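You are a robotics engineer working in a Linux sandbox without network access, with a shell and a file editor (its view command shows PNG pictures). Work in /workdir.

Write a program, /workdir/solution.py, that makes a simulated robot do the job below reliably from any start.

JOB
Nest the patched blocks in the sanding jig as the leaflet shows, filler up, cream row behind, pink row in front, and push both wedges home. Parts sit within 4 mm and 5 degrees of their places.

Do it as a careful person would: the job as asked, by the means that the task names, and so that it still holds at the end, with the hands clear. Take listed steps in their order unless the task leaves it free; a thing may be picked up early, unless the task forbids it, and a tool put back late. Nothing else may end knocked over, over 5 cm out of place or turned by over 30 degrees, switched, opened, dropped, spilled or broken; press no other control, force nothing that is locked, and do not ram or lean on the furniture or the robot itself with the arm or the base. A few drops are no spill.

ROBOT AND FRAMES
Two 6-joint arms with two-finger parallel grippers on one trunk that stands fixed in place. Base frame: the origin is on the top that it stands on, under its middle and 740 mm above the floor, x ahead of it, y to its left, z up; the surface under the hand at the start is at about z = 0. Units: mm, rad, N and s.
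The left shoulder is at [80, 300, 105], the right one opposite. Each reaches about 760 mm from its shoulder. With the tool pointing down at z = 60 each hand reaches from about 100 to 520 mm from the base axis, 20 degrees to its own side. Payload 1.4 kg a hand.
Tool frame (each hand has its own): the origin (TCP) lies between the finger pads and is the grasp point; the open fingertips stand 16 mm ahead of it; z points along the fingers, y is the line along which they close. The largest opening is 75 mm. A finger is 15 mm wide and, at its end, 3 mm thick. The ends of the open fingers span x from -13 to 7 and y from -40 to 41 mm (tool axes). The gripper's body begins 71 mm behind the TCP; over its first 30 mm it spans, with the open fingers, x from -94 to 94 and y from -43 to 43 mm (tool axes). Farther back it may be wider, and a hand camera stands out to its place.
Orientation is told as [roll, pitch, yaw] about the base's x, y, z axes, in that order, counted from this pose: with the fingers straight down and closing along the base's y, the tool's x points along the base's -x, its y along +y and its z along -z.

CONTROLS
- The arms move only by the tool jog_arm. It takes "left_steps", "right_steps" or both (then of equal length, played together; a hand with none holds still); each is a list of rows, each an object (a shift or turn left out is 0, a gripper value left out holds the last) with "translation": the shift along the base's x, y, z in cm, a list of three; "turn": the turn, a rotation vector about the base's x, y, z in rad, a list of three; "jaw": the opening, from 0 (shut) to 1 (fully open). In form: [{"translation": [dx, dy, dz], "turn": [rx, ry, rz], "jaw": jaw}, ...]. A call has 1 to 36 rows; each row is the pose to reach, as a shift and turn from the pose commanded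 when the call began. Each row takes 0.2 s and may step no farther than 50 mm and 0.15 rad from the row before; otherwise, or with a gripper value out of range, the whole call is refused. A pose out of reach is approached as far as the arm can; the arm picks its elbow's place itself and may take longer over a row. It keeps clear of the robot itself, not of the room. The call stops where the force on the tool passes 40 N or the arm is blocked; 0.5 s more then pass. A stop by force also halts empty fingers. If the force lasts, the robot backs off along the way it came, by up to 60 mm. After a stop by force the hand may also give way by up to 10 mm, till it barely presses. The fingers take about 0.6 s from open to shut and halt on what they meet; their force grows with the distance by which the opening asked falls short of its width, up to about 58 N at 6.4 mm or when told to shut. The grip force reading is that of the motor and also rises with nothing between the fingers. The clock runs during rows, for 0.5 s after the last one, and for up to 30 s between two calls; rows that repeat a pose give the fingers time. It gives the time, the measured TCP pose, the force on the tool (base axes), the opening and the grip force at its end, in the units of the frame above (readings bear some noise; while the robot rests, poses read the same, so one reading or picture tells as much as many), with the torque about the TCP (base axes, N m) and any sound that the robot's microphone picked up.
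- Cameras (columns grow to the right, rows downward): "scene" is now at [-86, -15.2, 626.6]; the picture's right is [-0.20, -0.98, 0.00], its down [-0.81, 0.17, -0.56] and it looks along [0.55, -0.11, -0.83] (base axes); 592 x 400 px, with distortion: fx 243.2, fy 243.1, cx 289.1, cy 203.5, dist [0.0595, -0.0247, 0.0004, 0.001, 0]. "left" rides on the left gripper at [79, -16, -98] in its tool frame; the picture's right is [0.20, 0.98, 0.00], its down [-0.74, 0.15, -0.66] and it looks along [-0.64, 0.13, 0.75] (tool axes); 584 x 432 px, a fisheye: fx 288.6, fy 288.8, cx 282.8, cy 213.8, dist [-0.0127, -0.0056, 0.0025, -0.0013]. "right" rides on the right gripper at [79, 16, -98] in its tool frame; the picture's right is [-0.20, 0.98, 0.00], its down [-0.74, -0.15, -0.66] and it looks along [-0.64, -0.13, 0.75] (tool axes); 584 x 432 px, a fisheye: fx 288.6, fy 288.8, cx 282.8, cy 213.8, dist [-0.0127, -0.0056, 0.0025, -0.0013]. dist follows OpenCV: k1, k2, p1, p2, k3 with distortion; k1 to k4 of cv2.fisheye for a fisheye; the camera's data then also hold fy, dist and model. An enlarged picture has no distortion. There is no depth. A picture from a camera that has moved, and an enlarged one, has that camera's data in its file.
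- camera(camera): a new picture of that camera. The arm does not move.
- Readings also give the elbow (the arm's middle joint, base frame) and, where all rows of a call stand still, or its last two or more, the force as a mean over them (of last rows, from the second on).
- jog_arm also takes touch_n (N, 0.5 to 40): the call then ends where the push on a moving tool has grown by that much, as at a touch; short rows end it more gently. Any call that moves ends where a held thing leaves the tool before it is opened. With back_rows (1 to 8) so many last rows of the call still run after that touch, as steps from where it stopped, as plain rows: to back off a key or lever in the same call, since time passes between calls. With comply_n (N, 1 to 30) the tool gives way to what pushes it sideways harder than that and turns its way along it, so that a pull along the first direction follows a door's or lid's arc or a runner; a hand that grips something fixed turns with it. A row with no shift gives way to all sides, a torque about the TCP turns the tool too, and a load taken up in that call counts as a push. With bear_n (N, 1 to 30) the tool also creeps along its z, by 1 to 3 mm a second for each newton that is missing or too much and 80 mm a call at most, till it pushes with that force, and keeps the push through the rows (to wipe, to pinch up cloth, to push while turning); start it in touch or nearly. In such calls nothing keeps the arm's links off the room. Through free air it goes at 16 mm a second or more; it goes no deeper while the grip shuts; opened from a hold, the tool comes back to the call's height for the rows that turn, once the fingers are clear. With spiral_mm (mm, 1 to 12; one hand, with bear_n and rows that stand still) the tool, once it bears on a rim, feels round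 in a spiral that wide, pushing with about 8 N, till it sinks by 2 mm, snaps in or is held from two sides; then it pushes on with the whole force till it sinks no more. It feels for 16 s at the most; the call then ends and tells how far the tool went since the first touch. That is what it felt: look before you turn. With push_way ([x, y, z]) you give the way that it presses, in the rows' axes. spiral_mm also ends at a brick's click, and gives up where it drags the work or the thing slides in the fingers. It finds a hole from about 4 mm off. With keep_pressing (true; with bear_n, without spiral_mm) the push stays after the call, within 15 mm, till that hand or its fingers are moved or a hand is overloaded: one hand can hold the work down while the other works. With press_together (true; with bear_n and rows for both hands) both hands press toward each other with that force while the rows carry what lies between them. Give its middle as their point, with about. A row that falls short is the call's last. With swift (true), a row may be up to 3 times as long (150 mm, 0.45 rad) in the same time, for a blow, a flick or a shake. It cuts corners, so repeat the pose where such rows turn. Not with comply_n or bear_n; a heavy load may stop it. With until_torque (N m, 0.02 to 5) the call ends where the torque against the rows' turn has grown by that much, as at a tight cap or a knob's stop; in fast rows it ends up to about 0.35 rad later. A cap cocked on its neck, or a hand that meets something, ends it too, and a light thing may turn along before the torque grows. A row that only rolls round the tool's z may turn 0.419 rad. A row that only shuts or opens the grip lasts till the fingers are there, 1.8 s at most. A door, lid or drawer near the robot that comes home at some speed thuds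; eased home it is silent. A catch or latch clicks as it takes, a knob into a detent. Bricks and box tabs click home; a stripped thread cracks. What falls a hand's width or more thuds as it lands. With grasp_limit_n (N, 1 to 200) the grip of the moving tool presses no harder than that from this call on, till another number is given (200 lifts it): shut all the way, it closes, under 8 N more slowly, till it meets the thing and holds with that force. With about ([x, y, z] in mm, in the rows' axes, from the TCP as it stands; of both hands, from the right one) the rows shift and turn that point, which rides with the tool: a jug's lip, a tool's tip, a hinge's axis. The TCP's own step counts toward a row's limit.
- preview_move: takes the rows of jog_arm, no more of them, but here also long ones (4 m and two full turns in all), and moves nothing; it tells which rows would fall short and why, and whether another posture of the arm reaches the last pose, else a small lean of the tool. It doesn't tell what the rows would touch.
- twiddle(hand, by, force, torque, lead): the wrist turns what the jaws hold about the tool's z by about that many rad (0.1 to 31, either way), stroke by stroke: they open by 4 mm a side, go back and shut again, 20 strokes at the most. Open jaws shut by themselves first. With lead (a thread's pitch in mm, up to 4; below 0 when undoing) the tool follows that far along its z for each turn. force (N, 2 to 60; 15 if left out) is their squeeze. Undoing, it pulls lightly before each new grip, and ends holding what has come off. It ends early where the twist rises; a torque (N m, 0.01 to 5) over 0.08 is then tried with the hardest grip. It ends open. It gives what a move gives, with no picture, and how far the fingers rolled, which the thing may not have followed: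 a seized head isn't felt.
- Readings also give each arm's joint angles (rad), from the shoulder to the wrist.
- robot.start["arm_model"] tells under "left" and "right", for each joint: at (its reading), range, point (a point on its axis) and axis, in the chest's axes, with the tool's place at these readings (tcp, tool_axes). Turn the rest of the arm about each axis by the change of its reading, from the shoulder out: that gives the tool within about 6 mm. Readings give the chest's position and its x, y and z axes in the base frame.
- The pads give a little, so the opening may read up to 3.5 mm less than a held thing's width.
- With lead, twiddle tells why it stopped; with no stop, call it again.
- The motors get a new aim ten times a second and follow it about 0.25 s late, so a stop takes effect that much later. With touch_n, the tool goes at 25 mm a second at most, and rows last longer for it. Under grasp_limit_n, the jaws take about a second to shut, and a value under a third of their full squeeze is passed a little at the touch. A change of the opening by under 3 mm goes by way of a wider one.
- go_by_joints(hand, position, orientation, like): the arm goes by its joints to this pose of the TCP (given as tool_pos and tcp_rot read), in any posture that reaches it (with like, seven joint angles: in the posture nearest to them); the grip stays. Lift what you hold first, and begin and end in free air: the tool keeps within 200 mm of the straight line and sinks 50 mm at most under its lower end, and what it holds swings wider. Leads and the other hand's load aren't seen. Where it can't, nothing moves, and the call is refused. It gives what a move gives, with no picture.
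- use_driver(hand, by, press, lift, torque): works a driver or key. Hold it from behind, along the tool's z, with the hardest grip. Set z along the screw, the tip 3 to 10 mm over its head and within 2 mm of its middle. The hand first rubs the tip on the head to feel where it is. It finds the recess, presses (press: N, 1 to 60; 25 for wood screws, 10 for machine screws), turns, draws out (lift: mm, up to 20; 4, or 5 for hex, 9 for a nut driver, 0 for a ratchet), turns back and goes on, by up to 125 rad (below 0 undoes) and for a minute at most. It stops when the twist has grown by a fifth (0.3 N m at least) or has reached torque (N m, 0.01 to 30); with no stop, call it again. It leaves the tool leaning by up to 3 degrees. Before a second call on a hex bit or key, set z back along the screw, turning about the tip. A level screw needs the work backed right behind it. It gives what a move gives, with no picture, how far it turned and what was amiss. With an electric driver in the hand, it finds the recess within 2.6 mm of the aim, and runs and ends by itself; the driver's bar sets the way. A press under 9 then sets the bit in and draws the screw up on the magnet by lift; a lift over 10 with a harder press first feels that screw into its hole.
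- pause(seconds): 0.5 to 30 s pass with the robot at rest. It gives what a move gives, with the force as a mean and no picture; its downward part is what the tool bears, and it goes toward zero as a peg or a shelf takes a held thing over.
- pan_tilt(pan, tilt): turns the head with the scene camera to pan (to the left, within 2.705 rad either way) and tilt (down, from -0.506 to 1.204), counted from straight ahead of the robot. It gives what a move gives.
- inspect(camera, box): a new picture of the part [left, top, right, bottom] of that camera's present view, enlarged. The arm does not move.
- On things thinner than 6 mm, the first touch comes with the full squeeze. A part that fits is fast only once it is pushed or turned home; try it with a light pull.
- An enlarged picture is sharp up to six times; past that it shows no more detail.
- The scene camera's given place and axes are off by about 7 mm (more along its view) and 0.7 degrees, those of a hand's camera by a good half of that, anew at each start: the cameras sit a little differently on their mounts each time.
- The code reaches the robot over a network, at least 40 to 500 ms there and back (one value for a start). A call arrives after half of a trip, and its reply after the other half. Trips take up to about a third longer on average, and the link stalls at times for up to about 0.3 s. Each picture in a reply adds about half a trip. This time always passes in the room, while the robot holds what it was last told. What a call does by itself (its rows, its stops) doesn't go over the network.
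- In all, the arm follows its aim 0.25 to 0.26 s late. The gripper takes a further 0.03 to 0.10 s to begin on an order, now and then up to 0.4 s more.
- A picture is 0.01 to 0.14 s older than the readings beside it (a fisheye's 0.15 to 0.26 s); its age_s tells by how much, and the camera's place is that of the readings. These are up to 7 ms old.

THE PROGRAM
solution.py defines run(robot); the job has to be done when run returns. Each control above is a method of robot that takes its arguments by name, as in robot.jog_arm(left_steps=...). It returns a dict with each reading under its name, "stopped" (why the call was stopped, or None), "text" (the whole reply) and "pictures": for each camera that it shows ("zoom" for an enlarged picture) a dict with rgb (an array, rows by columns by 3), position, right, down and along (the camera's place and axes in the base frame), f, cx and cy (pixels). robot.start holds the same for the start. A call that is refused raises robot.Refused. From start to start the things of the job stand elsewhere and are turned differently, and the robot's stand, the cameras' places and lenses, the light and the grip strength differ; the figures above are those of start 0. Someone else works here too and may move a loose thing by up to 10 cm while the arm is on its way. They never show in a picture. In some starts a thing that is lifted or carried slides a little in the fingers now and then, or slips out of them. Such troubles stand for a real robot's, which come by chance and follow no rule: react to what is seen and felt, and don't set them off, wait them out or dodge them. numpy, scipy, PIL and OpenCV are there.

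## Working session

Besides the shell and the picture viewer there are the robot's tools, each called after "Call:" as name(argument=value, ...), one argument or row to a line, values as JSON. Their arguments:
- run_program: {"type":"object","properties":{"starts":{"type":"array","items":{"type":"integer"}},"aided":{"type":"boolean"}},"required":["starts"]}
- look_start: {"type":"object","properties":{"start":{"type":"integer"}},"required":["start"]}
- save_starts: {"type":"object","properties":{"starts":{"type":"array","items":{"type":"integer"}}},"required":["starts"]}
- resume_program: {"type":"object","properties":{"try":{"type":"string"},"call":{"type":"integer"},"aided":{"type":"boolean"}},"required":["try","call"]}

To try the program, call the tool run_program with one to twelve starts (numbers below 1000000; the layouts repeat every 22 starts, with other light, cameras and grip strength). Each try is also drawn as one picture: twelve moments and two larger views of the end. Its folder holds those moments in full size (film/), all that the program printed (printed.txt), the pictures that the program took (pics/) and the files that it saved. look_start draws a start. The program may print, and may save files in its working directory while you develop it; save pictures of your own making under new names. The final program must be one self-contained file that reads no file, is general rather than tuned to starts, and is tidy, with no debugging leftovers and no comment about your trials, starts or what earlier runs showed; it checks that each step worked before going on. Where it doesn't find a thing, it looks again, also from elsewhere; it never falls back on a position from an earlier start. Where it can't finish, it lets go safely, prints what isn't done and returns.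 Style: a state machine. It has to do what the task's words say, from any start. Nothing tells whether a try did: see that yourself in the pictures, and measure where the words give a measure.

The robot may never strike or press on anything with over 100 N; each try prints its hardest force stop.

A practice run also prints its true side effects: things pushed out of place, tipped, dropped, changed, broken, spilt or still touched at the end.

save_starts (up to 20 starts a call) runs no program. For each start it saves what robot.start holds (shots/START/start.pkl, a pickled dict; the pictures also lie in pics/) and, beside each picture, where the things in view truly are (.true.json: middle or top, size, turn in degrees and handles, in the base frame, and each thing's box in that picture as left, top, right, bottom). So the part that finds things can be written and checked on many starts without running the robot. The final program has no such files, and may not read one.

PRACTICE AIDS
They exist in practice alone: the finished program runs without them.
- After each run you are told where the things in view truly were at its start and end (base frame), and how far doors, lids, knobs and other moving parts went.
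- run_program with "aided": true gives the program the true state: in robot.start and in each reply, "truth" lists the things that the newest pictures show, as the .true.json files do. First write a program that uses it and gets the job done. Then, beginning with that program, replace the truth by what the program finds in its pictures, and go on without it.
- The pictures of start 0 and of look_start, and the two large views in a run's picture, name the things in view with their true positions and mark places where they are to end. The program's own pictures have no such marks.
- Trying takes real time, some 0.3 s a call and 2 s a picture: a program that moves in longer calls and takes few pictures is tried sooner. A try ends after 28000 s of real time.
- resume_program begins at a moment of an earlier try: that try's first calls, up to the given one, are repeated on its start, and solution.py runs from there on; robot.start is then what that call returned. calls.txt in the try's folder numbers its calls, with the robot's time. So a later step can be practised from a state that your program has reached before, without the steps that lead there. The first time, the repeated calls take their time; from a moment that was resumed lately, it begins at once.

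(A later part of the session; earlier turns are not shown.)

Call:
run_program(
  starts=[0,2,4,5,7,10,15],
  aided=true,
)

```text
start 0: the program ran to its end; ended at 1215 s after 554 calls; force stops 0; side effects: none; picture: runs/013_start0/film.png
truly, at the start (base frame, mm): patched cream block middle [240.0, 245.0, 16.0], turned -109.0 degrees; patched cream block middle [339.0, 340.0, 16.0], turned -102.0 degrees; patched cream block middle [341.0, -294.0, 16.0], turned -65.0 degrees; patched cream block middle [508.0, 249.0, 16.0], turned 137.0 degrees; patched cream block middle [560.0, -449.0, 16.0], turned -130.0 degrees; patched pink block middle [249.0, -268.0, 16.0], turned 74.0 degrees; patched pink block middle [200.0, 355.0, 16.0], turned 73.0 degrees; patched pink block middle [414.0, -470.0, 16.0], turned -29.0 degrees; patched pink block middle [412.0, 231.0, 16.0], turned 97.0 degrees; patched pink block middle [443.0, -357.0, 16.0], turned 63.0 degrees; patched pink block middle [427.0, 361.0, 16.0], turned -65.0 degrees; clamp bar middle [119.0, 9.0, 10.0], turned -95.0 degrees; clamp bar middle [239.0, -13.0, 10.0], turned -87.0 degrees; red wedge middle [570.0, 103.0, 12.0], turned -96.0 degrees; red wedge middle [530.0, -320.0, 12.0], turned -70.0 degrees; leaflet middle [713.0, -109.0, 133.0], turned -92.0 degrees
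truly, at the end (base frame, mm): patched cream block middle [462.0, 36.0, 34.0], turned -90.0 degrees; patched cream block middle [462.0, -115.0, 34.0], turned 90.0 degrees; patched cream block middle [462.0, 85.0, 34.0], turned 90.0 degrees; patched cream block middle [462.0, -165.0, 34.0], turned -90.0 degrees; patched cream block middle [462.0, -15.0, 34.0], turned 90.0 degrees; patched cream block middle [462.0, -64.0, 34.0], turned -90.0 degrees; patched pink block middle [405.0, -166.0, 34.0], turned -91.0 degrees; patched pink block middle [232.0, -5.0, 16.0], turned -119.0 degrees; patched pink block middle [405.0, -116.0, 34.0], turned 90.0 degrees; patched pink block middle [406.0, 85.0, 34.0], turned 90.0 degrees; patched pink block middle [406.0, -66.0, 34.0], turned -90.0 degrees; patched pink block middle [406.0, -16.0, 34.0], turned 90.0 degrees; clamp bar middle [119.0, 9.0, 10.0], turned -95.0 degrees; clamp bar middle [434.0, -39.0, 28.0], turned -90.0 degrees; red wedge middle [570.0, 103.0, 12.0], turned -96.0 degrees; red wedge middle [530.0, -320.0, 12.0], turned -70.0 degrees
seat: the pink block has slid too far in the fingers
seat: the pink block has slid too far in the fingers
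seat: the pink block has slid too far in the fingers
seat: the pink block has slid too far in the fingers
seat: the pink block 2 from the left doesn't go in
choose: the middle bar is blocked by a part that lies astray
approach: the bar is not where it was
approach: the bar is not where it was
approach: the bar is not where it was
approach: the bar is not where it was
approach: the bar is not where it was
not done: middle bar, pink block 2 from the left, front bar, left wedge, right wedge
calls 555 real 2501 cpu 182

start 2: the program ran to its end; ended at 1048 s after 551 calls; force stops 0; side effects: none; picture: runs/013_start2/film.png
truly, at the start (base frame, mm): patched cream block middle [219.0, 435.0, 16.0], turned -99.0 degrees; patched cream block middle [160.0, -180.0, 16.0], turned 93.0 degrees; patched cream block middle [352.0, 615.0, 16.0], turned 104.0 degrees; patched cream block middle [363.0, -91.0, 16.0], turned -94.0 degrees; patched cream block middle [427.0, 427.0, 16.0], turned 93.0 degrees; patched cream block middle [440.0, -247.0, 16.0], turned -90.0 degrees; patched pink block middle [249.0, -138.0, 16.0], turned -99.0 degrees; patched pink block middle [155.0, 495.0, 16.0], turned 88.0 degrees; patched pink block middle [272.0, -251.0, 16.0], turned -22.0 degrees; patched pink block middle [347.0, 422.0, 16.0], turned -132.0 degrees; patched pink block middle [430.0, -109.0, 16.0], turned 72.0 degrees; patched pink block middle [541.0, 494.0, 16.0], turned -105.0 degrees; clamp bar middle [274.0, 116.0, 10.0], turned -89.0 degrees; clamp bar middle [169.0, 158.0, 10.0], turned -82.0 degrees; red wedge middle [552.0, 358.0, 12.0], turned -130.0 degrees; red wedge middle [502.0, -109.0, 12.0], turned -97.0 degrees
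truly, at the end (base frame, mm): patched cream block middle [462.0, 235.0, 34.0], turned -90.0 degrees; patched cream block middle [462.0, 82.0, 34.0], turned 90.0 degrees; patched cream block middle [462.0, 284.0, 34.0], turned 90.0 degrees; patched cream block middle [462.0, 184.0, 34.0], turned 90.0 degrees; patched cream block middle [461.0, 135.0, 34.0], turned -90.0 degrees; patched cream block middle [461.0, 34.0, 34.0], turned -90.0 degrees; patched pink block middle [405.0, 34.0, 34.0], turned -90.0 degrees; patched pink block middle [405.0, 134.0, 34.0], turned -90.0 degrees; patched pink block middle [405.0, 85.0, 34.0], turned 90.0 degrees; patched pink block middle [406.0, 234.0, 34.0], turned -90.0 degrees; patched pink block middle [406.0, 284.0, 34.0], turned 90.0 degrees; patched pink block middle [406.0, 183.0, 34.0], turned 90.0 degrees; clamp bar middle [433.0, 160.0, 28.0], turned 90.0 degrees; clamp bar middle [377.0, 161.0, 28.0], turned 90.0 degrees; red wedge middle [349.0, 256.0, 30.0], turned -90.0 degrees; red wedge middle [502.0, -109.0, 12.0], turned -97.0 degrees
carry: the left arm has no free way
seat: the cream block has slid too far in the fingers
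seat: the cream block has slid too far in the fingers
seat: the pink block has slid too far in the fingers
choose: the middle bar is blocked by a part that lies astray
choose: the middle bar is blocked by a part that lies astray
choose: the middle bar is blocked by a part that lies astray
choose: the middle bar is blocked by a part that lies astray
choose: the middle bar is blocked by a part that lies astray
choose: the middle bar is blocked by a part that lies astray
choose: the middle bar is blocked by a part that lies astray
choose: the middle bar is blocked by a part that lies astray
not done: middle bar, right wedge
calls 552 real 2260 cpu 231

start 4: the program ran to its end; ended at 1183 s after 608 calls; force stops 0; side effects: none; picture: runs/013_start4/film.png
truly, at the start (base frame, mm): patched cream block middle [155.0, 7.0, 16.0], turned 5.0 degrees; patched cream block middle [164.0, -633.0, 16.0], turned 97.0 degrees; patched cream block middle [335.0, 185.0, 16.0], turned -118.0 degrees; patched cream block middle [345.0, -496.0, 16.0], turned -53.0 degrees; patched cream block middle [431.0, 25.0, 16.0], turned 95.0 degrees; patched cream block middle [439.0, -674.0, 16.0], turned -85.0 degrees; patched pink block middle [186.0, -504.0, 16.0], turned -138.0 degrees; patched pink block middle [245.0, 86.0, 16.0], turned 74.0 degrees; patched pink block middle [300.0, -590.0, 16.0], turned -19.0 degrees; patched pink block middle [345.0, 4.0, 16.0], turned -145.0 degrees; patched pink block middle [449.0, -496.0, 16.0], turned 76.0 degrees; patched pink block middle [496.0, 128.0, 16.0], turned -104.0 degrees; clamp bar middle [163.0, -217.0, 10.0], turned -83.0 degrees; clamp bar middle [277.0, -237.0, 10.0], turned -92.0 degrees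; red wedge middle [519.0, 17.0, 12.0], turned 135.0 degrees; red wedge middle [544.0, -530.0, 12.0], turned 113.0 degrees
truly, at the end (base frame, mm): patched cream block middle [462.0, -168.0, 34.0], turned -90.0 degrees; patched cream block middle [462.0, -365.0, 34.0], turned -90.0 degrees; patched cream block middle [462.0, -266.0, 34.0], turned -90.0 degrees; patched cream block middle [462.0, -316.0, 34.0], turned 90.0 degrees; patched cream block middle [462.0, -217.0, 34.0], turned 90.0 degrees; patched cream block middle [462.0, -118.0, 34.0], turned 90.0 degrees; patched pink block middle [406.0, -264.0, 34.0], turned -90.0 degrees; patched pink block middle [406.0, -365.0, 34.0], turned -90.0 degrees; patched pink block middle [406.0, -115.0, 34.0], turned 90.0 degrees; patched pink block middle [406.0, -316.0, 34.0], turned 90.0 degrees; patched pink block middle [406.0, -214.0, 34.0], turned 90.0 degrees; patched pink block middle [406.0, -164.0, 34.0], turned -90.0 degrees; clamp bar middle [378.0, -241.0, 28.0], turned 90.0 degrees; clamp bar middle [434.0, -239.0, 28.0], turned 90.0 degrees; red wedge middle [519.0, 17.0, 12.0], turned 135.0 degrees; red wedge middle [349.0, -142.0, 30.0], turned -90.0 degrees
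seat: the cream block has slid too far in the fingers
seat: the cream block 2 from the left doesn't go in
seat: the cream block 2 from the left doesn't go in
seat: the cream block has slid too far in the fingers
carry: the left arm has no free way
seat: the pink block has slid too far in the fingers
choose: the middle bar is blocked by a part that lies astray
choose: the middle bar is blocked by a part that lies astray
choose: the middle bar is blocked by a part that lies astray
choose: the middle bar is blocked by a part that lies astray
choose: the middle bar is blocked by a part that lies astray
choose: the middle bar is blocked by a part that lies astray
choose: the middle bar is blocked by a part that lies astray
choose: the middle bar is blocked by a part that lies astray
not done: middle bar, right wedge
calls 609 real 2574 cpu 278

start 5: the program ran to its end; ended at 337 s after 179 calls; force stops 0; side effects: none; picture: runs/013_start5/film.png
truly, at the start (base frame, mm): patched cream block middle [194.0, 69.0, 16.0], turned -87.0 degrees; patched cream block middle [128.0, -423.0, 16.0], turned 106.0 degrees; patched cream block middle [317.0, 252.0, 16.0], turned 85.0 degrees; patched cream block middle [331.0, -382.0, 16.0], turned -83.0 degrees; patched cream block middle [405.0, 130.0, 16.0], turned 91.0 degrees; patched cream block middle [495.0, -548.0, 16.0], turned -73.0 degrees; patched pink block middle [232.0, -446.0, 16.0], turned -99.0 degrees; patched pink block middle [210.0, 210.0, 16.0], turned 57.0 degrees; patched pink block middle [260.0, -562.0, 16.0], turned -75.0 degrees; patched pink block middle [290.0, 90.0, 16.0], turned 118.0 degrees; patched pink block middle [445.0, -438.0, 16.0], turned 74.0 degrees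; patched pink block middle [473.0, 263.0, 16.0], turned -109.0 degrees; clamp bar middle [238.0, -163.0, 10.0], turned 76.0 degrees; clamp bar middle [115.0, -73.0, 10.0], turned 92.0 degrees; red wedge middle [536.0, 100.0, 12.0], turned -130.0 degrees; red wedge middle [612.0, -363.0, 12.0], turned -164.0 degrees
truly, at the end (base frame, mm): patched cream block middle [194.0, 69.0, 16.0], turned -87.0 degrees; patched cream block middle [128.0, -423.0, 16.0], turned 106.0 degrees; patched cream block middle [317.0, 252.0, 16.0], turned 85.0 degrees; patched cream block middle [331.0, -382.0, 16.0], turned -83.0 degrees; patched cream block middle [396.0, 194.0, 16.0], turned 90.0 degrees; patched cream block middle [495.0, -548.0, 16.0], turned -73.0 degrees; patched pink block middle [232.0, -446.0, 16.0], turned -99.0 degrees; patched pink block middle [210.0, 210.0, 16.0], turned 57.0 degrees; patched pink block middle [260.0, -562.0, 16.0], turned -75.0 degrees; patched pink block middle [290.0, 90.0, 16.0], turned 118.0 degrees; patched pink block middle [445.0, -438.0, 16.0], turned 74.0 degrees; patched pink block middle [473.0, 263.0, 16.0], turned -109.0 degrees; clamp bar middle [238.0, -163.0, 10.0], turned 76.0 degrees; clamp bar middle [432.0, -139.0, 28.0], turned 90.0 degrees; red wedge middle [536.0, 100.0, 12.0], turned -130.0 degrees; red wedge middle [612.0, -363.0, 12.0], turned -164.0 degrees
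approach: the cream block is not where it was
approach: the cream block is not where it was
approach: the cream block is not where it was
approach: the cream block is not where it was
approach: the cream block is not where it was
approach: the cream block is not where it was
approach: the cream block is not where it was
approach: the cream block is not where it was
not done: cream block 1 from the left, cream block 2 from the left, cream block 6 from the left, cream block 5 from the left, cream block 4 from the left, cream block 3 from the left, pink block 6 from the left, pink block 5 from the left, pink block 1 from the left, pink block 2 from the left, pink block 3 from the left, pink block 4 from the left, front bar, left wedge, right wedge
calls 180 real 669 cpu 58

start 7: the program ran to its end; ended at 1016 s after 542 calls; force stops 0; side effects: none; picture: runs/013_start7/film.png
truly, at the start (base frame, mm): patched cream block middle [183.0, -74.0, 16.0], turned -78.0 degrees; patched cream block middle [184.0, -689.0, 16.0], turned 81.0 degrees; patched cream block middle [292.0, 97.0, 16.0], turned -119.0 degrees; patched cream block middle [300.0, -541.0, 16.0], turned -101.0 degrees; patched cream block middle [381.0, -28.0, 16.0], turned 111.0 degrees; patched cream block middle [420.0, -721.0, 16.0], turned -118.0 degrees; patched pink block middle [213.0, -568.0, 16.0], turned -114.0 degrees; patched pink block middle [175.0, 96.0, 16.0], turned 52.0 degrees; patched pink block middle [251.0, -689.0, 16.0], turned -81.0 degrees; patched pink block middle [276.0, -19.0, 16.0], turned 110.0 degrees; patched pink block middle [494.0, -440.0, 16.0], turned 75.0 degrees; patched pink block middle [435.0, 132.0, 16.0], turned 163.0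 degrees; clamp bar middle [48.0, -549.0, 10.0], turned 68.0 degrees; clamp bar middle [208.0, -332.0, 10.0], turned -90.0 degrees; red wedge middle [457.0, -3.0, 12.0], turned -99.0 degrees; red wedge middle [571.0, -563.0, 12.0], turned -127.0 degrees
truly, at the end (base frame, mm): patched cream block middle [412.0, -415.0, 34.0], turned -90.0 degrees; patched cream block middle [412.0, -365.0, 34.0], turned 90.0 degrees; patched cream block middle [412.0, -215.0, 34.0], turned -90.0 degrees; patched cream block middle [412.0, -315.0, 34.0], turned -90.0 degrees; patched cream block middle [412.0, -165.0, 34.0], turned 90.0 degrees; patched cream block middle [388.0, -682.0, 18.0], turned -129.0 degrees; patched pink block middle [353.0, -366.0, 34.0], turned 90.0 degrees; patched pink block middle [354.0, -415.0, 34.0], turned -89.0 degrees; patched pink block middle [356.0, -215.0, 34.0], turned -90.0 degrees; patched pink block middle [412.0, -266.0, 34.0], turned 90.0 degrees; patched pink block middle [356.0, -266.0, 34.0], turned 90.0 degrees; patched pink block middle [356.0, -165.0, 34.0], turned 90.0 degrees; clamp bar middle [48.0, -549.0, 10.0], turned 68.0 degrees; clamp bar middle [384.0, -290.0, 28.0], turned -90.0 degrees; red wedge middle [457.0, -3.0, 12.0], turned -99.0 degrees; red wedge middle [571.0, -563.0, 12.0], turned -127.0 degrees
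seat: the cream block has slid too far in the fingers
seat: the cream block 2 from the left doesn't go in
seat: the cream block has slid too far in the fingers
seat: the pink block has slid too far in the fingers
seat: the pink block has slid too far in the fingers
seat: the pink block has slid too far in the fingers
approach: the right hand's camera doesn't show what was expected
approach: the right hand's camera doesn't show what was expected
approach: the right hand's camera doesn't show what was expected
approach: the right hand's camera doesn't show what was expected
approach: the right hand's camera doesn't show what was expected
approach: the right hand's camera doesn't show what was expected
approach: the right hand's camera doesn't show what was expected
approach: the right hand's camera doesn't show what was expected
not done: pink block 4 from the left, front bar, left wedge, right wedge
calls 543 real 2179 cpu 183

start 10: the program ran to its end; ended at 880 s after 349 calls; force stops 0; side effects: none; picture: runs/013_start10/film.png
truly, at the start (base frame, mm): patched cream block middle [230.0, 176.0, 16.0], turned -46.0 degrees; patched cream block middle [149.0, -488.0, 16.0], turned 84.0 degrees; patched cream block middle [362.0, 332.0, 16.0], turned -110.0 degrees; patched cream block middle [319.0, -326.0, 16.0], turned 75.0 degrees; patched cream block middle [419.0, 184.0, 16.0], turned 111.0 degrees; patched cream block middle [429.0, -491.0, 16.0], turned -79.0 degrees; patched pink block middle [209.0, -345.0, 16.0], turned -35.0 degrees; patched pink block middle [210.0, 301.0, 16.0], turned 150.0 degrees; patched pink block middle [286.0, -456.0, 16.0], turned -60.0 degrees; patched pink block middle [337.0, 157.0, 16.0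], turned 96.0 degrees; patched pink block middle [399.0, -331.0, 16.0], turned 81.0 degrees; patched pink block middle [502.0, 341.0, 16.0], turned -109.0 degrees; clamp bar middle [92.0, -11.0, 10.0], turned 94.0 degrees; clamp bar middle [208.0, -116.0, 10.0], turned -73.0 degrees; red wedge middle [532.0, 192.0, 12.0], turned -106.0 degrees; red wedge middle [534.0, -368.0, 12.0], turned -71.0 degrees
truly, at the end (base frame, mm): patched cream block middle [462.0, -15.0, 34.0], turned -90.0 degrees; patched cream block middle [462.0, -166.0, 34.0], turned 90.0 degrees; patched cream block middle [462.0, 34.0, 34.0], turned 90.0 degrees; patched cream block middle [462.0, -117.0, 34.0], turned -90.0 degrees; patched cream block middle [462.0, -67.0, 34.0], turned 90.0 degrees; patched cream block middle [462.0, -214.0, 34.0], turned -90.0 degrees; patched pink block middle [209.0, -345.0, 16.0], turned -35.0 degrees; patched pink block middle [264.0, 294.0, 16.0], turned 150.0 degrees; patched pink block middle [405.0, -215.0, 34.0], turned -91.0 degrees; patched pink block middle [405.0, -166.0, 34.0], turned 90.0 degrees; patched pink block middle [405.0, -14.0, 34.0], turned -90.0 degrees; patched pink block middle [406.0, 34.0, 34.0], turned 90.0 degrees; clamp bar middle [92.0, -11.0, 10.0], turned 94.0 degrees; clamp bar middle [434.0, -91.0, 28.0], turned -90.0 degrees; red wedge middle [532.0, 192.0, 12.0], turned -106.0 degrees; red wedge middle [534.0, -368.0, 12.0], turned -71.0 degrees
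seat: the pink block has slid too far in the fingers
drag: the left arm fell short
survey: the left arm fell short
drag: the left hand's camera doesn't show what was expected
drag: the left hand's camera doesn't show what was expected
drag: the left hand's camera doesn't show what was expected
drag: the left hand's camera doesn't show what was expected
drag: the left hand's camera doesn't show what was expected
drag: the left hand's camera doesn't show what was expected
not done: pink block 3 from the left, pink block 4 from the left, front bar, left wedge, right wedge
calls 350 real 2015 cpu 490

start 15: the program ran to its end; ended at 591 s after 230 calls; force stops 0; side effects: none; picture: runs/013_start15/film.png
truly, at the start (base frame, mm): patched cream block middle [474.0, 445.0, 16.0], turned 36.0 degrees; patched cream block middle [89.0, 70.0, 16.0], turned 57.0 degrees; patched cream block middle [229.0, -51.0, 16.0], turned -124.0 degrees; patched cream block middle [666.0, 289.0, 16.0], turned 54.0 degrees; patched cream block middle [260.0, -223.0, 16.0], turned -156.0 degrees; patched pink block middle [138.0, 3.0, 16.0], turned -151.0 degrees; patched pink block middle [613.0, 496.0, 16.0], turned 73.0 degrees; patched pink block middle [70.0, -86.0, 16.0], turned -112.0 degrees; patched pink block middle [648.0, 373.0, 16.0], turned 50.0 degrees; patched pink block middle [343.0, -131.0, 16.0], turned -152.0 degrees; patched pink block middle [790.0, 376.0, 16.0], turned -133.0 degrees; clamp bar middle [247.0, 310.0, 10.0], turned 33.0 degrees; clamp bar middle [306.0, 222.0, 10.0], turned -131.0 degrees; red wedge middle [771.0, 228.0, 12.0], turned -111.0 degrees; red wedge middle [396.0, -238.0, 12.0], turned 72.0 degrees;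 leaflet middle [671.0, -108.0, 133.0], turned -131.0 degrees
truly, at the end (base frame, mm): patched cream block middle [598.0, 157.0, 34.0], turned 45.0 degrees; patched cream block middle [89.0, 70.0, 16.0], turned 57.0 degrees; patched cream block middle [722.0, 464.0, 16.0], turned -152.0 degrees; patched cream block middle [229.0, -51.0, 16.0], turned -124.0 degrees; patched cream block middle [666.0, 289.0, 16.0], turned 54.0 degrees; patched cream block middle [260.0, -223.0, 16.0], turned -156.0 degrees; patched pink block middle [138.0, 3.0, 16.0], turned -151.0 degrees; patched pink block middle [613.0, 496.0, 16.0], turned 73.0 degrees; patched pink block middle [70.0, -86.0, 16.0], turned -112.0 degrees; patched pink block middle [648.0, 373.0, 16.0], turned 50.0 degrees; patched pink block middle [343.0, -131.0, 16.0], turned -152.0 degrees; patched pink block middle [790.0, 376.0, 16.0], turned -133.0 degrees; clamp bar middle [247.0, 310.0, 10.0], turned 33.0 degrees; clamp bar middle [489.0, 90.0, 28.0], turned 45.0 degrees; red wedge middle [771.0, 228.0, 12.0], turned -111.0 degrees; red wedge middle [396.0, -238.0, 12.0], turned 72.0 degrees
grasp: the left arm fell short
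grasp: the left arm fell short
grasp: the left arm fell short
grasp: the left arm fell short
grasp: the left arm fell short
grasp: the left arm fell short
grasp: the left arm fell short
grasp: the left arm fell short
not done: cream block 2 from the left, cream block 6 from the left, cream block 5 from the left, cream block 4 from the left, cream block 3 from the left, pink block 6 from the left, pink block 5 from the left, pink block 1 from the left, pink block 2 from the left, pink block 3 from the left, pink block 4 from the left, front bar, left wedge, right wedge
calls 231 real 1121 cpu 143
```

```bash
cd /workdir && ls && wc -l src/* && cat build.py && cat devhead.py && cat src/a_geom.py src/b_model.py
```

```text
back0.pkl
build.py
data0.py
devbase.py
devhead.py
dv.py
kin.py
kin0.py
lay
mont.py
old
pics
runs
shots
solution.py
src
start0
t0.py
t_back.py
t_back2.py
t_back3.py
t_jig.py
t_kin.py
t_plan.py
t_sv.py
v
vis0.py
  241 src/a_geom.py
  173 src/b_model.py
  229 src/c_view.py
  117 src/d_find.py
  237 src/e_arm.py
  243 src/f_scene.py
  373 src/g_plan.py
  295 src/h_job.py
   11 src/z_collect.py
 1919 total
"""python3 build.py dev|final [last module] -> solution.py"""
import sys,glob,re,os
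def build(mode,extra=None):
    files=sorted(f for f in glob.glob('/workdir/src/[a-y]_*.py'))+([f'/workdir/src/{extra}.py'] if extra else [])
    out=[]
    for f in files:
        t=open(f).read();t=re.sub(r'^from [a-z]_\w+ import \*\n+','',t,flags=re.M)
        if mode=='final': t=re.sub(r'^.*#dev\n','',t,flags=re.M)
        out.append(t.strip('\n'))
    text='\n\n\n'.join(out)+'\n'
    if mode=='final': return (open('/workdir/src/head.txt').read() if os.path.exists('/workdir/src/head.txt') else '')+text
    return open('/workdir/devhead.py').read()+text+'\n_main = run\ndef run(robot): _dev_run(robot, _main)\n'
if __name__=='__main__':
    t=build(*sys.argv[1:]);compile(t,'solution.py','exec');open('/workdir/solution.py','w').write(t);print(len(t.splitlines()),'lines')
import pickle as _pickle, time as _time, traceback as _tb
import numpy as np
U = np.array([1, 1, 1, 57.3, 57.3, 57.3])
np.set_printoptions(precision=2, suppress=True, linewidth=220)
_TRACE, _LOG = [], []
def xyw(p): return np.array([p[0, 3], p[1, 3], np.degrees(np.arctan2(p[1, 0], p[0, 0]))])
def trace(*a):
    _TRACE.append(f"[{len(_LOG) - 1}] " + " ".join(f"{x:.2f}" if isinstance(x, float) else str(x) for x in a))
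    if _ECHO: _ECHO[0](_TRACE[-1])
_ECHO = []
def _strip(r):
    d = {k: v for k, v in r.items() if k != "pictures"}
    d["pictures"] = {c: {k: v for k, v in p.items() if k != "rgb"} for c, p in r.get("pictures", {}).items()}
    return d
class _Logged:
    def __init__(s, robot):
        s._r, s.start, s.Refused = robot, robot.start, robot.Refused
        _LOG.append(("start", {}, _strip(robot.start), _time.time(), _time.process_time()))
    def __getattr__(s, name):
        def call(**k):
            try: r = getattr(s._r, name)(**k)
            except s.Refused as e:
                _LOG.append((name, k, {"refused": str(e), "pictures": {}}, _time.time(), _time.process_time())); raise
            _LOG.append((name, k, _strip(r), _time.time(), _time.process_time()))
            return r
        return call
def _dev_run(robot, main):
    try: main(_Logged(robot))
    except Exception: trace(_tb.format_exc()); print(_tb.format_exc()[-600:])
    finally:
        _pickle.dump(_LOG, open("log.pkl", "wb")); open("trace.txt", "w").write("\n".join(_TRACE) + "\n")
        print("calls", len(_LOG), "real", round(_time.time() - _LOG[0][3]), "cpu", round(_time.process_time() - _LOG[0][4]))
from functools import cached_property

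import cv2
import numpy as np
from scipy.optimize import linear_sum_assignment
from scipy.spatial import ConvexHull
from scipy.spatial.transform import Rotation

DEG = np.pi / 180


# ---------------------------------------------------------------- poses (4 x 4, mm)

def shift(x=0.0, y=0.0, z=0.0):
    pose = np.eye(4)
    pose[:3, 3] = x, y, z
    return pose


def turn(x=0.0, y=0.0, z=0.0):
    """The turn by the rotation vector (x, y, z)."""
    pose = np.eye(4)
    pose[:3, :3] = cv2.Rodrigues(np.array([x, y, z], float))[0]
    return pose


def planar(x, y, yaw, z=0.0):
    return shift(x, y, z) @ turn(z=yaw)


def inverse(pose):
    back = np.eye(4)
    back[:3, :3] = pose[:3, :3].T
    back[:3, 3] = -pose[:3, :3].T @ pose[:3, 3]
    return back


def apply(pose, points):
    return np.asarray(points, float) @ pose[:3, :3].T + pose[:3, 3]


def swept(poses, points):
    """The points at each of many poses, all in one list."""
    poses = np.asarray(poses)
    return (points @ poses[:, :3, :3].transpose(0, 2, 1) + poses[:, None, :3, 3]).reshape(-1, 3)


def nudged(pose, step):
    """The pose shifted by step[:3] and turned about its own origin by step[3:] (outer axes)."""
    new = turn(*step[3:]) @ pose
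    new[:3, 3] = pose[:3, 3] + step[:3]
    return new


def step_between(old, new):
    """The step that nudges old to new."""
    rotvec = Rotation.from_matrix(new[:3, :3] @ old[:3, :3].T).as_rotvec()
    return np.r_[new[:3, 3] - old[:3, 3], rotvec]


def apart(a, b):
    """The distance and the angle between two poses."""
    step = step_between(a, b)
    return np.linalg.norm(step[:3]), np.linalg.norm(step[3:])


def lever(offset):
    """Takes a body's step at one point to its step at a point that far off."""
    matrix = np.eye(6)
    matrix[:3, 3:] = np.cross(np.eye(3), offset).T
    return matrix


def line(a, b, pitch):
    """Poses from a (left out) to b, at most pitch mm apart; a turn counts at 300 mm a radian."""
    step = step_between(a, b)
    count = int(max(np.linalg.norm(step[:3]), 300 * np.linalg.norm(step[3:])) / pitch) + 1
    return [nudged(a, step * (k + 1) / count) for k in range(count)]


def raised(pose, height):
    return shift(z=height) @ pose


def yaw_of(pose):
    return np.arctan2(pose[1, 0], pose[0, 0])


def tilt_of(pose):
    return np.arccos(np.clip(pose[2, 2], -1, 1))


def levelled(pose, z):
    return planar(pose[0, 3], pose[1, 3], yaw_of(pose), z)


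def wrap(angle):
    return (angle + np.pi) % (2 * np.pi) - np.pi


def spread(mm_xy, mm_z, deg_tilt, deg_yaw):
    """A covariance of pose steps."""
    return np.diag(np.square([mm_xy, mm_xy, mm_z, deg_tilt * DEG, deg_tilt * DEG, deg_yaw * DEG]) + 1e-12)


def draws(covariance, count):
    """Trial steps that cover a covariance, the first of them being none."""
    unit = np.random.default_rng(0).normal(size=(count, 6))
    unit[0] = 0
    return unit @ np.linalg.cholesky(covariance).T


def lattice(*axes):
    """All combinations of the values on the axes, one to a row."""
    return np.stack(np.meshgrid(*axes, indexing="ij"), -1).reshape(-1, len(axes)).astype(float)


# ---------------------------------------------------------------- shapes

def box(x0, x1, y0, y1):
    return [(x0, y0), (x1, y0), (x1, y1), (x0, y1)]


def prism(outline, z0, z1):
    return np.array([[(x, y, z) for x, y in outline] for z in (z0, z1)], float)


class Shape:
    """Convex solids, each a lower and an upper ring of corners, with samples along their edges.

    Plain solids have no samples. Ovals (x, y, z, long radius, short radius, yaw) are marks on top.
    """

    def __init__(self, solids, plain=(), ovals=(), pitch=2.5):
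        self.solids, self.pitch = list(solids) + list(plain), pitch
        self.faces = [np.unique(ConvexHull(s.reshape(-1, 3)).equations.round(6), axis=0)
                      for s in self.solids]
        self.corners = np.concatenate([s.reshape(-1, 3) for s in self.solids])
        self.low, self.high = self.corners.min(0), self.corners.max(0)
        self.height = self.high[2]
        self.radius = np.linalg.norm(self.corners, axis=1).max()
        rows = []
        for k, solid in enumerate(solids):
            own = np.concatenate(list(self._edges(solid, pitch)))
            for faces in self.faces[:k] + self.faces[k + 1:len(solids)]:
                own = own[(own[:, :3] @ faces[:, :3].T + faces[:, 3]).max(1) > 0.7]
            rows.append(own)
        self.rim = np.concatenate(rows)[:, :3]
        for x, y, z, a, b, yaw in ovals:
            t = np.linspace(0, 2 * np.pi, int(2 * (a + b)), endpoint=False)[:, None]
            c, s, one = np.cos(t), np.sin(t), np.ones_like(t)
            rows.append(np.hstack([apply(planar(x, y, yaw, z), np.hstack([a * c, b * s, 0 * t])),
                                   apply(turn(z=yaw), np.hstack([-a * s, b * c, 0 * t])),
                                   one * [0, 0, 1, 0, 0, 1, 0.6]]))
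        self.ovals = ovals
        rows = np.concatenate(rows)
        self.points = rows[:, :3]
        self.tangents = rows[:, 3:6] / np.linalg.norm(rows[:, 3:6], axis=1, keepdims=True)
        self.sides = rows[:, 6:12].reshape(-1, 2, 3)
        self.weights = rows[:, 12]

    @staticmethod
    def _edges(solid, pitch):
        low, high = solid
        count, middle = len(low), solid.mean((0, 1))

        def normal(a, b, on_face):
            n = np.cross(a, b)
            return n / np.linalg.norm(n) * np.sign(n @ (on_face - middle))

        walls = [normal(high[(i + 1) % count] - low[i], high[i] - low[(i + 1) % count],
                        solid[:, [i, (i + 1) % count]].mean((0, 1))) for i in range(count)]
        foot, top = (normal(r[2] - r[0], r[3] - r[1], r.mean(0)) for r in solid)
        for i in range(count):
            j = (i + 1) % count
            for a, b, n1, n2, weight in ((high[i], high[j], top, walls[i], 1.0),
                                         (low[i], high[i], walls[i - 1], walls[i], 0.7),
                                         (low[i], low[j], foot, walls[i], 0.3)):
                n = max(1, int(np.linalg.norm(b - a) / pitch))
                at = a + (b - a) * ((np.arange(n) + 0.5) / n)[:, None]
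                yield np.hstack([at, np.tile(np.r_[b - a, n1, n2, weight], (n, 1))])

    @cached_property
    def skin(self):
        """Points all over the solids' faces."""
        points = []
        for low, high in self.solids:
            lengths = np.linalg.norm([low[1] - low[0], low[3] - low[0], high[0] - low[0]], axis=1)
            shares = lattice(*[np.linspace(0, 1, int(length / max(self.pitch, 6)) + 2) for length in lengths])
            a, b, c = shares[(shares % 1 == 0).any(1)].T[..., None]
            ring = (1 - c[:, None]) * low + c[:, None] * high
            points.append((1 - b) * ((1 - a) * ring[:, 0] + a * ring[:, 1]) + b * ((1 - a) * ring[:, 3] + a * ring[:, 2]))
        return np.concatenate(points)

    def gap(self, points):
        """A lower bound of each point's distance from the shape; below 0 inside it."""
        return np.min([(points @ f[:, :3].T + f[:, 3]).max(-1) for f in self.faces], axis=0)

    def hides(self, eye, points):
        """Which points lie behind the shape as seen from the eye (all in the shape's frame)."""
        hidden = np.zeros(len(points), bool)
        for faces in self.faces:
            start = faces[:, :3] @ eye + faces[:, 3] + 0.2
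            drop = start - (points @ faces[:, :3].T + faces[:, 3] + 0.2)
            cross = start / np.where(np.abs(drop) < 1e-9, 1e-9, drop)
            enter = np.where(drop > -1e-9, cross, 0).max(1)
            leave = np.where(drop <= -1e-9, cross, 1).min(1)
            hidden |= np.maximum(enter, 0) < np.minimum(leave, 1)
        return hidden


class Thing:
    def __init__(self, kind, shape, pose):
        self.kind, self.shape, self.pose = kind, shape, pose

    def at(self, pose):
        return Thing(self.kind, self.shape, pose)

    def skin(self):
        return apply(self.pose, self.shape.skin)

    def gap(self, points):
        return self.shape.gap(apply(inverse(self.pose), points))

    def least_gap(self, points, limit):
        """The least distance of the points from the thing, if it is under the limit."""
        local = apply(inverse(self.pose), points)
        near = local[((local > self.shape.low - limit) & (local < self.shape.high + limit)).all(1)]
        return min(limit, self.shape.gap(near).min()) if len(near) else limit


def clearance(points, things, limit):
    """The least distance of the points from all the things, up to the limit."""
    points = points[np.argsort(points[:, 2])]
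    low, high, least = points.min(0) - limit, points.max(0) + limit, limit
    for thing in things:
        corners = apply(thing.pose, thing.shape.corners)
        if (corners.max(0) > low).all() and (corners.min(0) < high).all():
            below = np.searchsorted(points[:, 2], corners[:, 2].max() + limit)
            least = min(least, thing.least_gap(points[:below], limit))
    return least
from a_geom import *


# ---------------------------------------------------------------- the parts and the jig

FOOT = 1.0      # lower edges are eased, so they show this much above what they stand on
BOARD = 18.0    # top of the jig's board
FENCE = 32.0    # top of its fence, rails, teeth and cleats

BLOCK = Shape([prism([(-41.9, -17.9), (41.9, -17.9), (7, 17.9), (-7, 17.9)], FOOT, 31)],
              ovals=[(10.5, 3, 31, 3.9, 3.9, 0), (-13, -7, 31, 6.5, 4.5, 20 * DEG)])
BAR = Shape([prism(box(-171, 171, -10, 10), FOOT, 20)], pitch=3)
WEDGE = Shape([prism([(-50, 19), (-50, 7), (34, -7), (34, 19)], FOOT, 24), prism(box(34, 50, -19, 19), FOOT, 24)])
SHAPES = {"cream": BLOCK, "pink": BLOCK, "bar": BAR, "wedge": WEDGE}
NAMES = {"cream": "cream block", "pink": "pink block", "bar": "bar", "wedge": "wedge"}
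COUNTS = {"cream": 6, "pink": 6, "bar": 2, "wedge": 2}


def jig_shape():
    """The origin lies on the table under the middle of the fence's face; x is back, y is left."""
    outlines = [box(0, 20, -190, 190), box(-107, 0, 172, 190), box(-107, 0, -190, -172)]
    for a, b in ((-2.3, -34), (-58.2, -90.1)):
        outlines += [[(a, 172), (a, 165), (b, 134.2), (b, 172)], [(a, -172), (a, -134.2), (b, -165.1), (b, -172)]]
    for left, right in ((125, 65), (-45, -105)):
        outlines.append([(-158.2, left), (-127.5, left), (-137.5, right), (-158.2, right)])
    screws = [(10.3, y) for y in (-160, 0, 160)] + [(-148, y) for y in (112, 78, -58, -92)]
    return Shape([prism(outline, BOARD + FOOT, FENCE) for outline in outlines],
                 plain=[prism(box(-185, 24, -199, 199), 0, BOARD)],
                 ovals=[(x, y, FENCE, 4, 4, 0) for x, y in screws], pitch=3)


def leaflet_shape():
    """The origin lies in the middle of the card's foot."""
    def slab(depth):
        return np.array([prism(box(0, depth, -210, 210), 0, 0)[0], prism(box(135, 137, -210, 210), 265, 265)[0]])

    return Shape([slab(2)], plain=[slab(195)], pitch=8)


JIG, LEAFLET = jig_shape(), leaflet_shape()


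class Place:
    """Where a part belongs in the jig's frame, where the hand lets go of it, and the way it is then pushed."""

    def __init__(self, name, kind, x, y, yaw, offset=(0, 0), push=None):
        self.name, self.kind, self.pose = name, kind, planar(x, y, yaw * DEG, BOARD)
        self.release, self.push = shift(*offset) @ self.pose, push


def row_of(kind, x, order):
    """The blocks are laid from both ends and a little outward, which leaves the last one more room."""
    outward = [0.4 * (k + 1 if k < order[-1] else k - 6 if k > order[-1] else 0) for k in range(6)]
    return [Place(f"{kind} block {k + 1} from the left", kind, x, 124.25 - 49.7 * k, -90 if k % 2 else 90,
                  (0, outward[k])) for k in order]


MIDDLE_BAR = Place("middle bar", "bar", -46, 0, 90, (-1.5, 0))
FRONT_BAR = Place("front bar", "bar", -102, 0, 90, (-11, 0), push=(1, 0))
CREAM_ROW, PINK_ROW = row_of("cream", -18, (0, 1, 5, 4, 3, 2)), row_of("pink", -74, (5, 4, 0, 1, 2, 3))
WEDGES = [Place(f"{name} wedge", "wedge", -131, y, -90, (-9, -70), push=(0, 1))
          for name, y in (("left", 95.5), ("right", -74.5))]
PLACES = [MIDDLE_BAR] + CREAM_ROW + PINK_ROW + [FRONT_BAR] + WEDGES


# ---------------------------------------------------------------- the robot

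SIDES = {"left": 1, "right": -1}
UPPER_ARM, FOREARM, CRANK, WRIST = 264.0, np.hypot(245, 60), np.arctan2(60, 245), 74.0
TCP_FROM_WRIST = np.array([44.0, 0.0, 166.25])
JOINT_LOW = np.array([-2.583, -1.536, 0.035, -1.536, 0.035, -2.059])
JOINT_HIGH = np.array([3.019, 2.059, 3.054, 1.536, 3.107, 2.059])
DOWN = np.diag([-1.0, 1.0, -1.0, 1.0])
TIP = 16.0      # the fingertips stand this far ahead of the TCP
WIDEST = 75.0


def arm_base(side):
    return np.array([60.0, 300.0 * side, 0.0])


def arm_frames(side, q):
    """The frames after each of the six joints, and the tool's."""
    waist = shift(*arm_base(side)) @ turn(z=-side * q[0])
    shoulder = waist @ shift(20, 0, 105) @ turn(y=q[1])
    elbow = shoulder @ shift(z=UPPER_ARM) @ turn(y=q[2])
    pitch = elbow @ shift(-60, 0, 245) @ turn(y=q[3] - np.pi)
    yaw = pitch @ shift(z=-WRIST) @ turn(x=side * (q[4] - np.pi / 2))
    roll = yaw @ turn(z=side * q[5])
    return waist, shoulder, elbow, pitch, yaw, roll, roll @ DOWN @ shift(*TCP_FROM_WRIST)


def tool_at(side, q):
    return arm_frames(side, q)[-1]


def joints_for(side, tools):
    """The joint angles for one or many tool poses; not a number where the arm is too short."""
    tools = np.asarray(tools)
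    axes = tools[..., :3, :3] @ DOWN[:3, :3]
    wrist = tools[..., :3, 3] - tools[..., :3, :3] @ TCP_FROM_WRIST - arm_base(side)
    bearing = np.arctan2(wrist[..., 1], wrist[..., 0])
    c, s = np.cos(bearing)[..., None], np.sin(bearing)[..., None]
    ahead, across = c * axes[..., 0, :] + s * axes[..., 1, :], c * axes[..., 1, :] - s * axes[..., 0, :]
    pitch = np.arctan2(ahead[..., 2], axes[..., 2, 2])
    out = np.hypot(wrist[..., 0], wrist[..., 1]) - 20 + WRIST * np.sin(pitch)
    up = wrist[..., 2] - 105 + WRIST * np.cos(pitch)
    cosine = (out ** 2 + up ** 2 - UPPER_ARM ** 2 - FOREARM ** 2) / (2 * UPPER_ARM * FOREARM)
    bend = np.arccos(np.where(np.abs(cosine) <= 1, cosine, np.nan))
    lift = np.arctan2(out, up) - np.arctan2(FOREARM * np.sin(bend), UPPER_ARM + FOREARM * np.cos(bend))
    return np.stack([-side * bearing, lift, bend + CRANK, pitch + np.pi - lift - bend - CRANK,
                     np.pi / 2 - side * np.arcsin(np.clip(across[..., 2], -1, 1)),
                     side * np.arctan2(across[..., 0], across[..., 1])], -1)


def room_in(q):
    """How far (rad) the joints stay from their limits and the elbow from straight; -1 out of reach."""
    room = np.minimum(np.minimum(q - JOINT_LOW, JOINT_HIGH - q).min(-1), (q[..., 2] - CRANK - 0.2) / 2)
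    return np.nan_to_num(room, nan=-1.0)


def polar(side, tool):
    """A tool pose as bearing, radius and height from the arm's base, twist, and two parts of lean."""
    x, y, z = tool[:3, 3] - arm_base(side)
    axes = turn(z=-np.arctan2(y, x)) @ tool @ DOWN
    twist = np.arctan2(axes[1, 0] - axes[0, 1], axes[0, 0] + axes[1, 1])
    return np.r_[np.arctan2(y, x), np.hypot(x, y), z, twist, step_between(np.eye(4), turn(z=-twist) @ axes)[3:5]]


def from_polar(side, place):
    bearing, radius, z, twist, *lean = place
    return shift(*arm_base(side)) @ turn(z=bearing) @ shift(radius, 0, z) @ turn(z=twist) @ turn(*lean) @ DOWN


def finger_shape(sign):
    sections = [(5.9, -5.05, 0.1, 2.87, 16), (6, -17.5, 0.07, 5.32, 2.05),
                (6.2, -29.8, 0.9, 7.6, -11.5), (6.4, -54.65, 2.56, 18.96, -39.3)]
    rings = [[(near, sign * outer, z), (near, sign * inner, z), (far, sign * inner, z),
              (0.6 * far + 0.4 * near, sign * outer, z)] for near, far, inner, outer, z in sections]
    carriage = prism(box(-55, 7, sign * 1, sign * 27), -62, -38)
    shape = Shape([np.array([root, end]) for end, root in zip(rings, rings[1:])], plain=[carriage], pitch=2)
    shape.weights = np.where(shape.points[:, 2] > -36, 1.0, 0.0)
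    return shape


def boxes(*bounds):
    return Shape([prism(box(*bound[:4]), *bound[4:]) for bound in bounds], pitch=20)


FINGERS = {sign: finger_shape(sign) for sign in (1, -1)}
PALM = boxes((-94, 12, -50, 50, -170, -60))
CAMERA_CASE = boxes((10, 98, -43, 43, -130, -71))
LINKS = [boxes((-38, 48, -38, 38, 0, 135)),
         boxes((-33, 33, -36, 36, -30, 190), (-42, 42, -48, 48, 190, 303)),
         boxes((-95, 35, -44, 44, -38, 100), (-95, -25, -40, 40, 100, 275)),
         boxes((-40, 40, -42, 42, -108, 33))]
MAST = Shape([prism(box(-60, 60, -60, 60), 0, 45), prism(box(-35, 30, -30, 30), 45, 600)], pitch=20)
STAND = [Thing("mast", MAST, shift(-60))] + [
    Thing("plinth", boxes((-42, 42, -105, 105, 0, 8)), shift(*arm_base(side))) for side in (1, -1)]
TABLE = Thing("table", boxes((-1000, 1200, -1200, 1200, -200, 0)), np.eye(4))
WALL = boxes((325, 600, -1000, 1000, 0, 900))       # in the jig's frame


def fingers_of(tool, opening):
    return [Thing("finger", FINGERS[sign], tool @ shift(y=sign * opening / 2)) for sign in (1, -1)]


def hand_of(tool, opening):
    return fingers_of(tool, opening) + [Thing("palm", PALM, tool), Thing("camera", CAMERA_CASE, tool)]


def links_of(side, q):
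    return [Thing("link", shape, frame) for shape, frame in zip(LINKS, arm_frames(side, q))]
```

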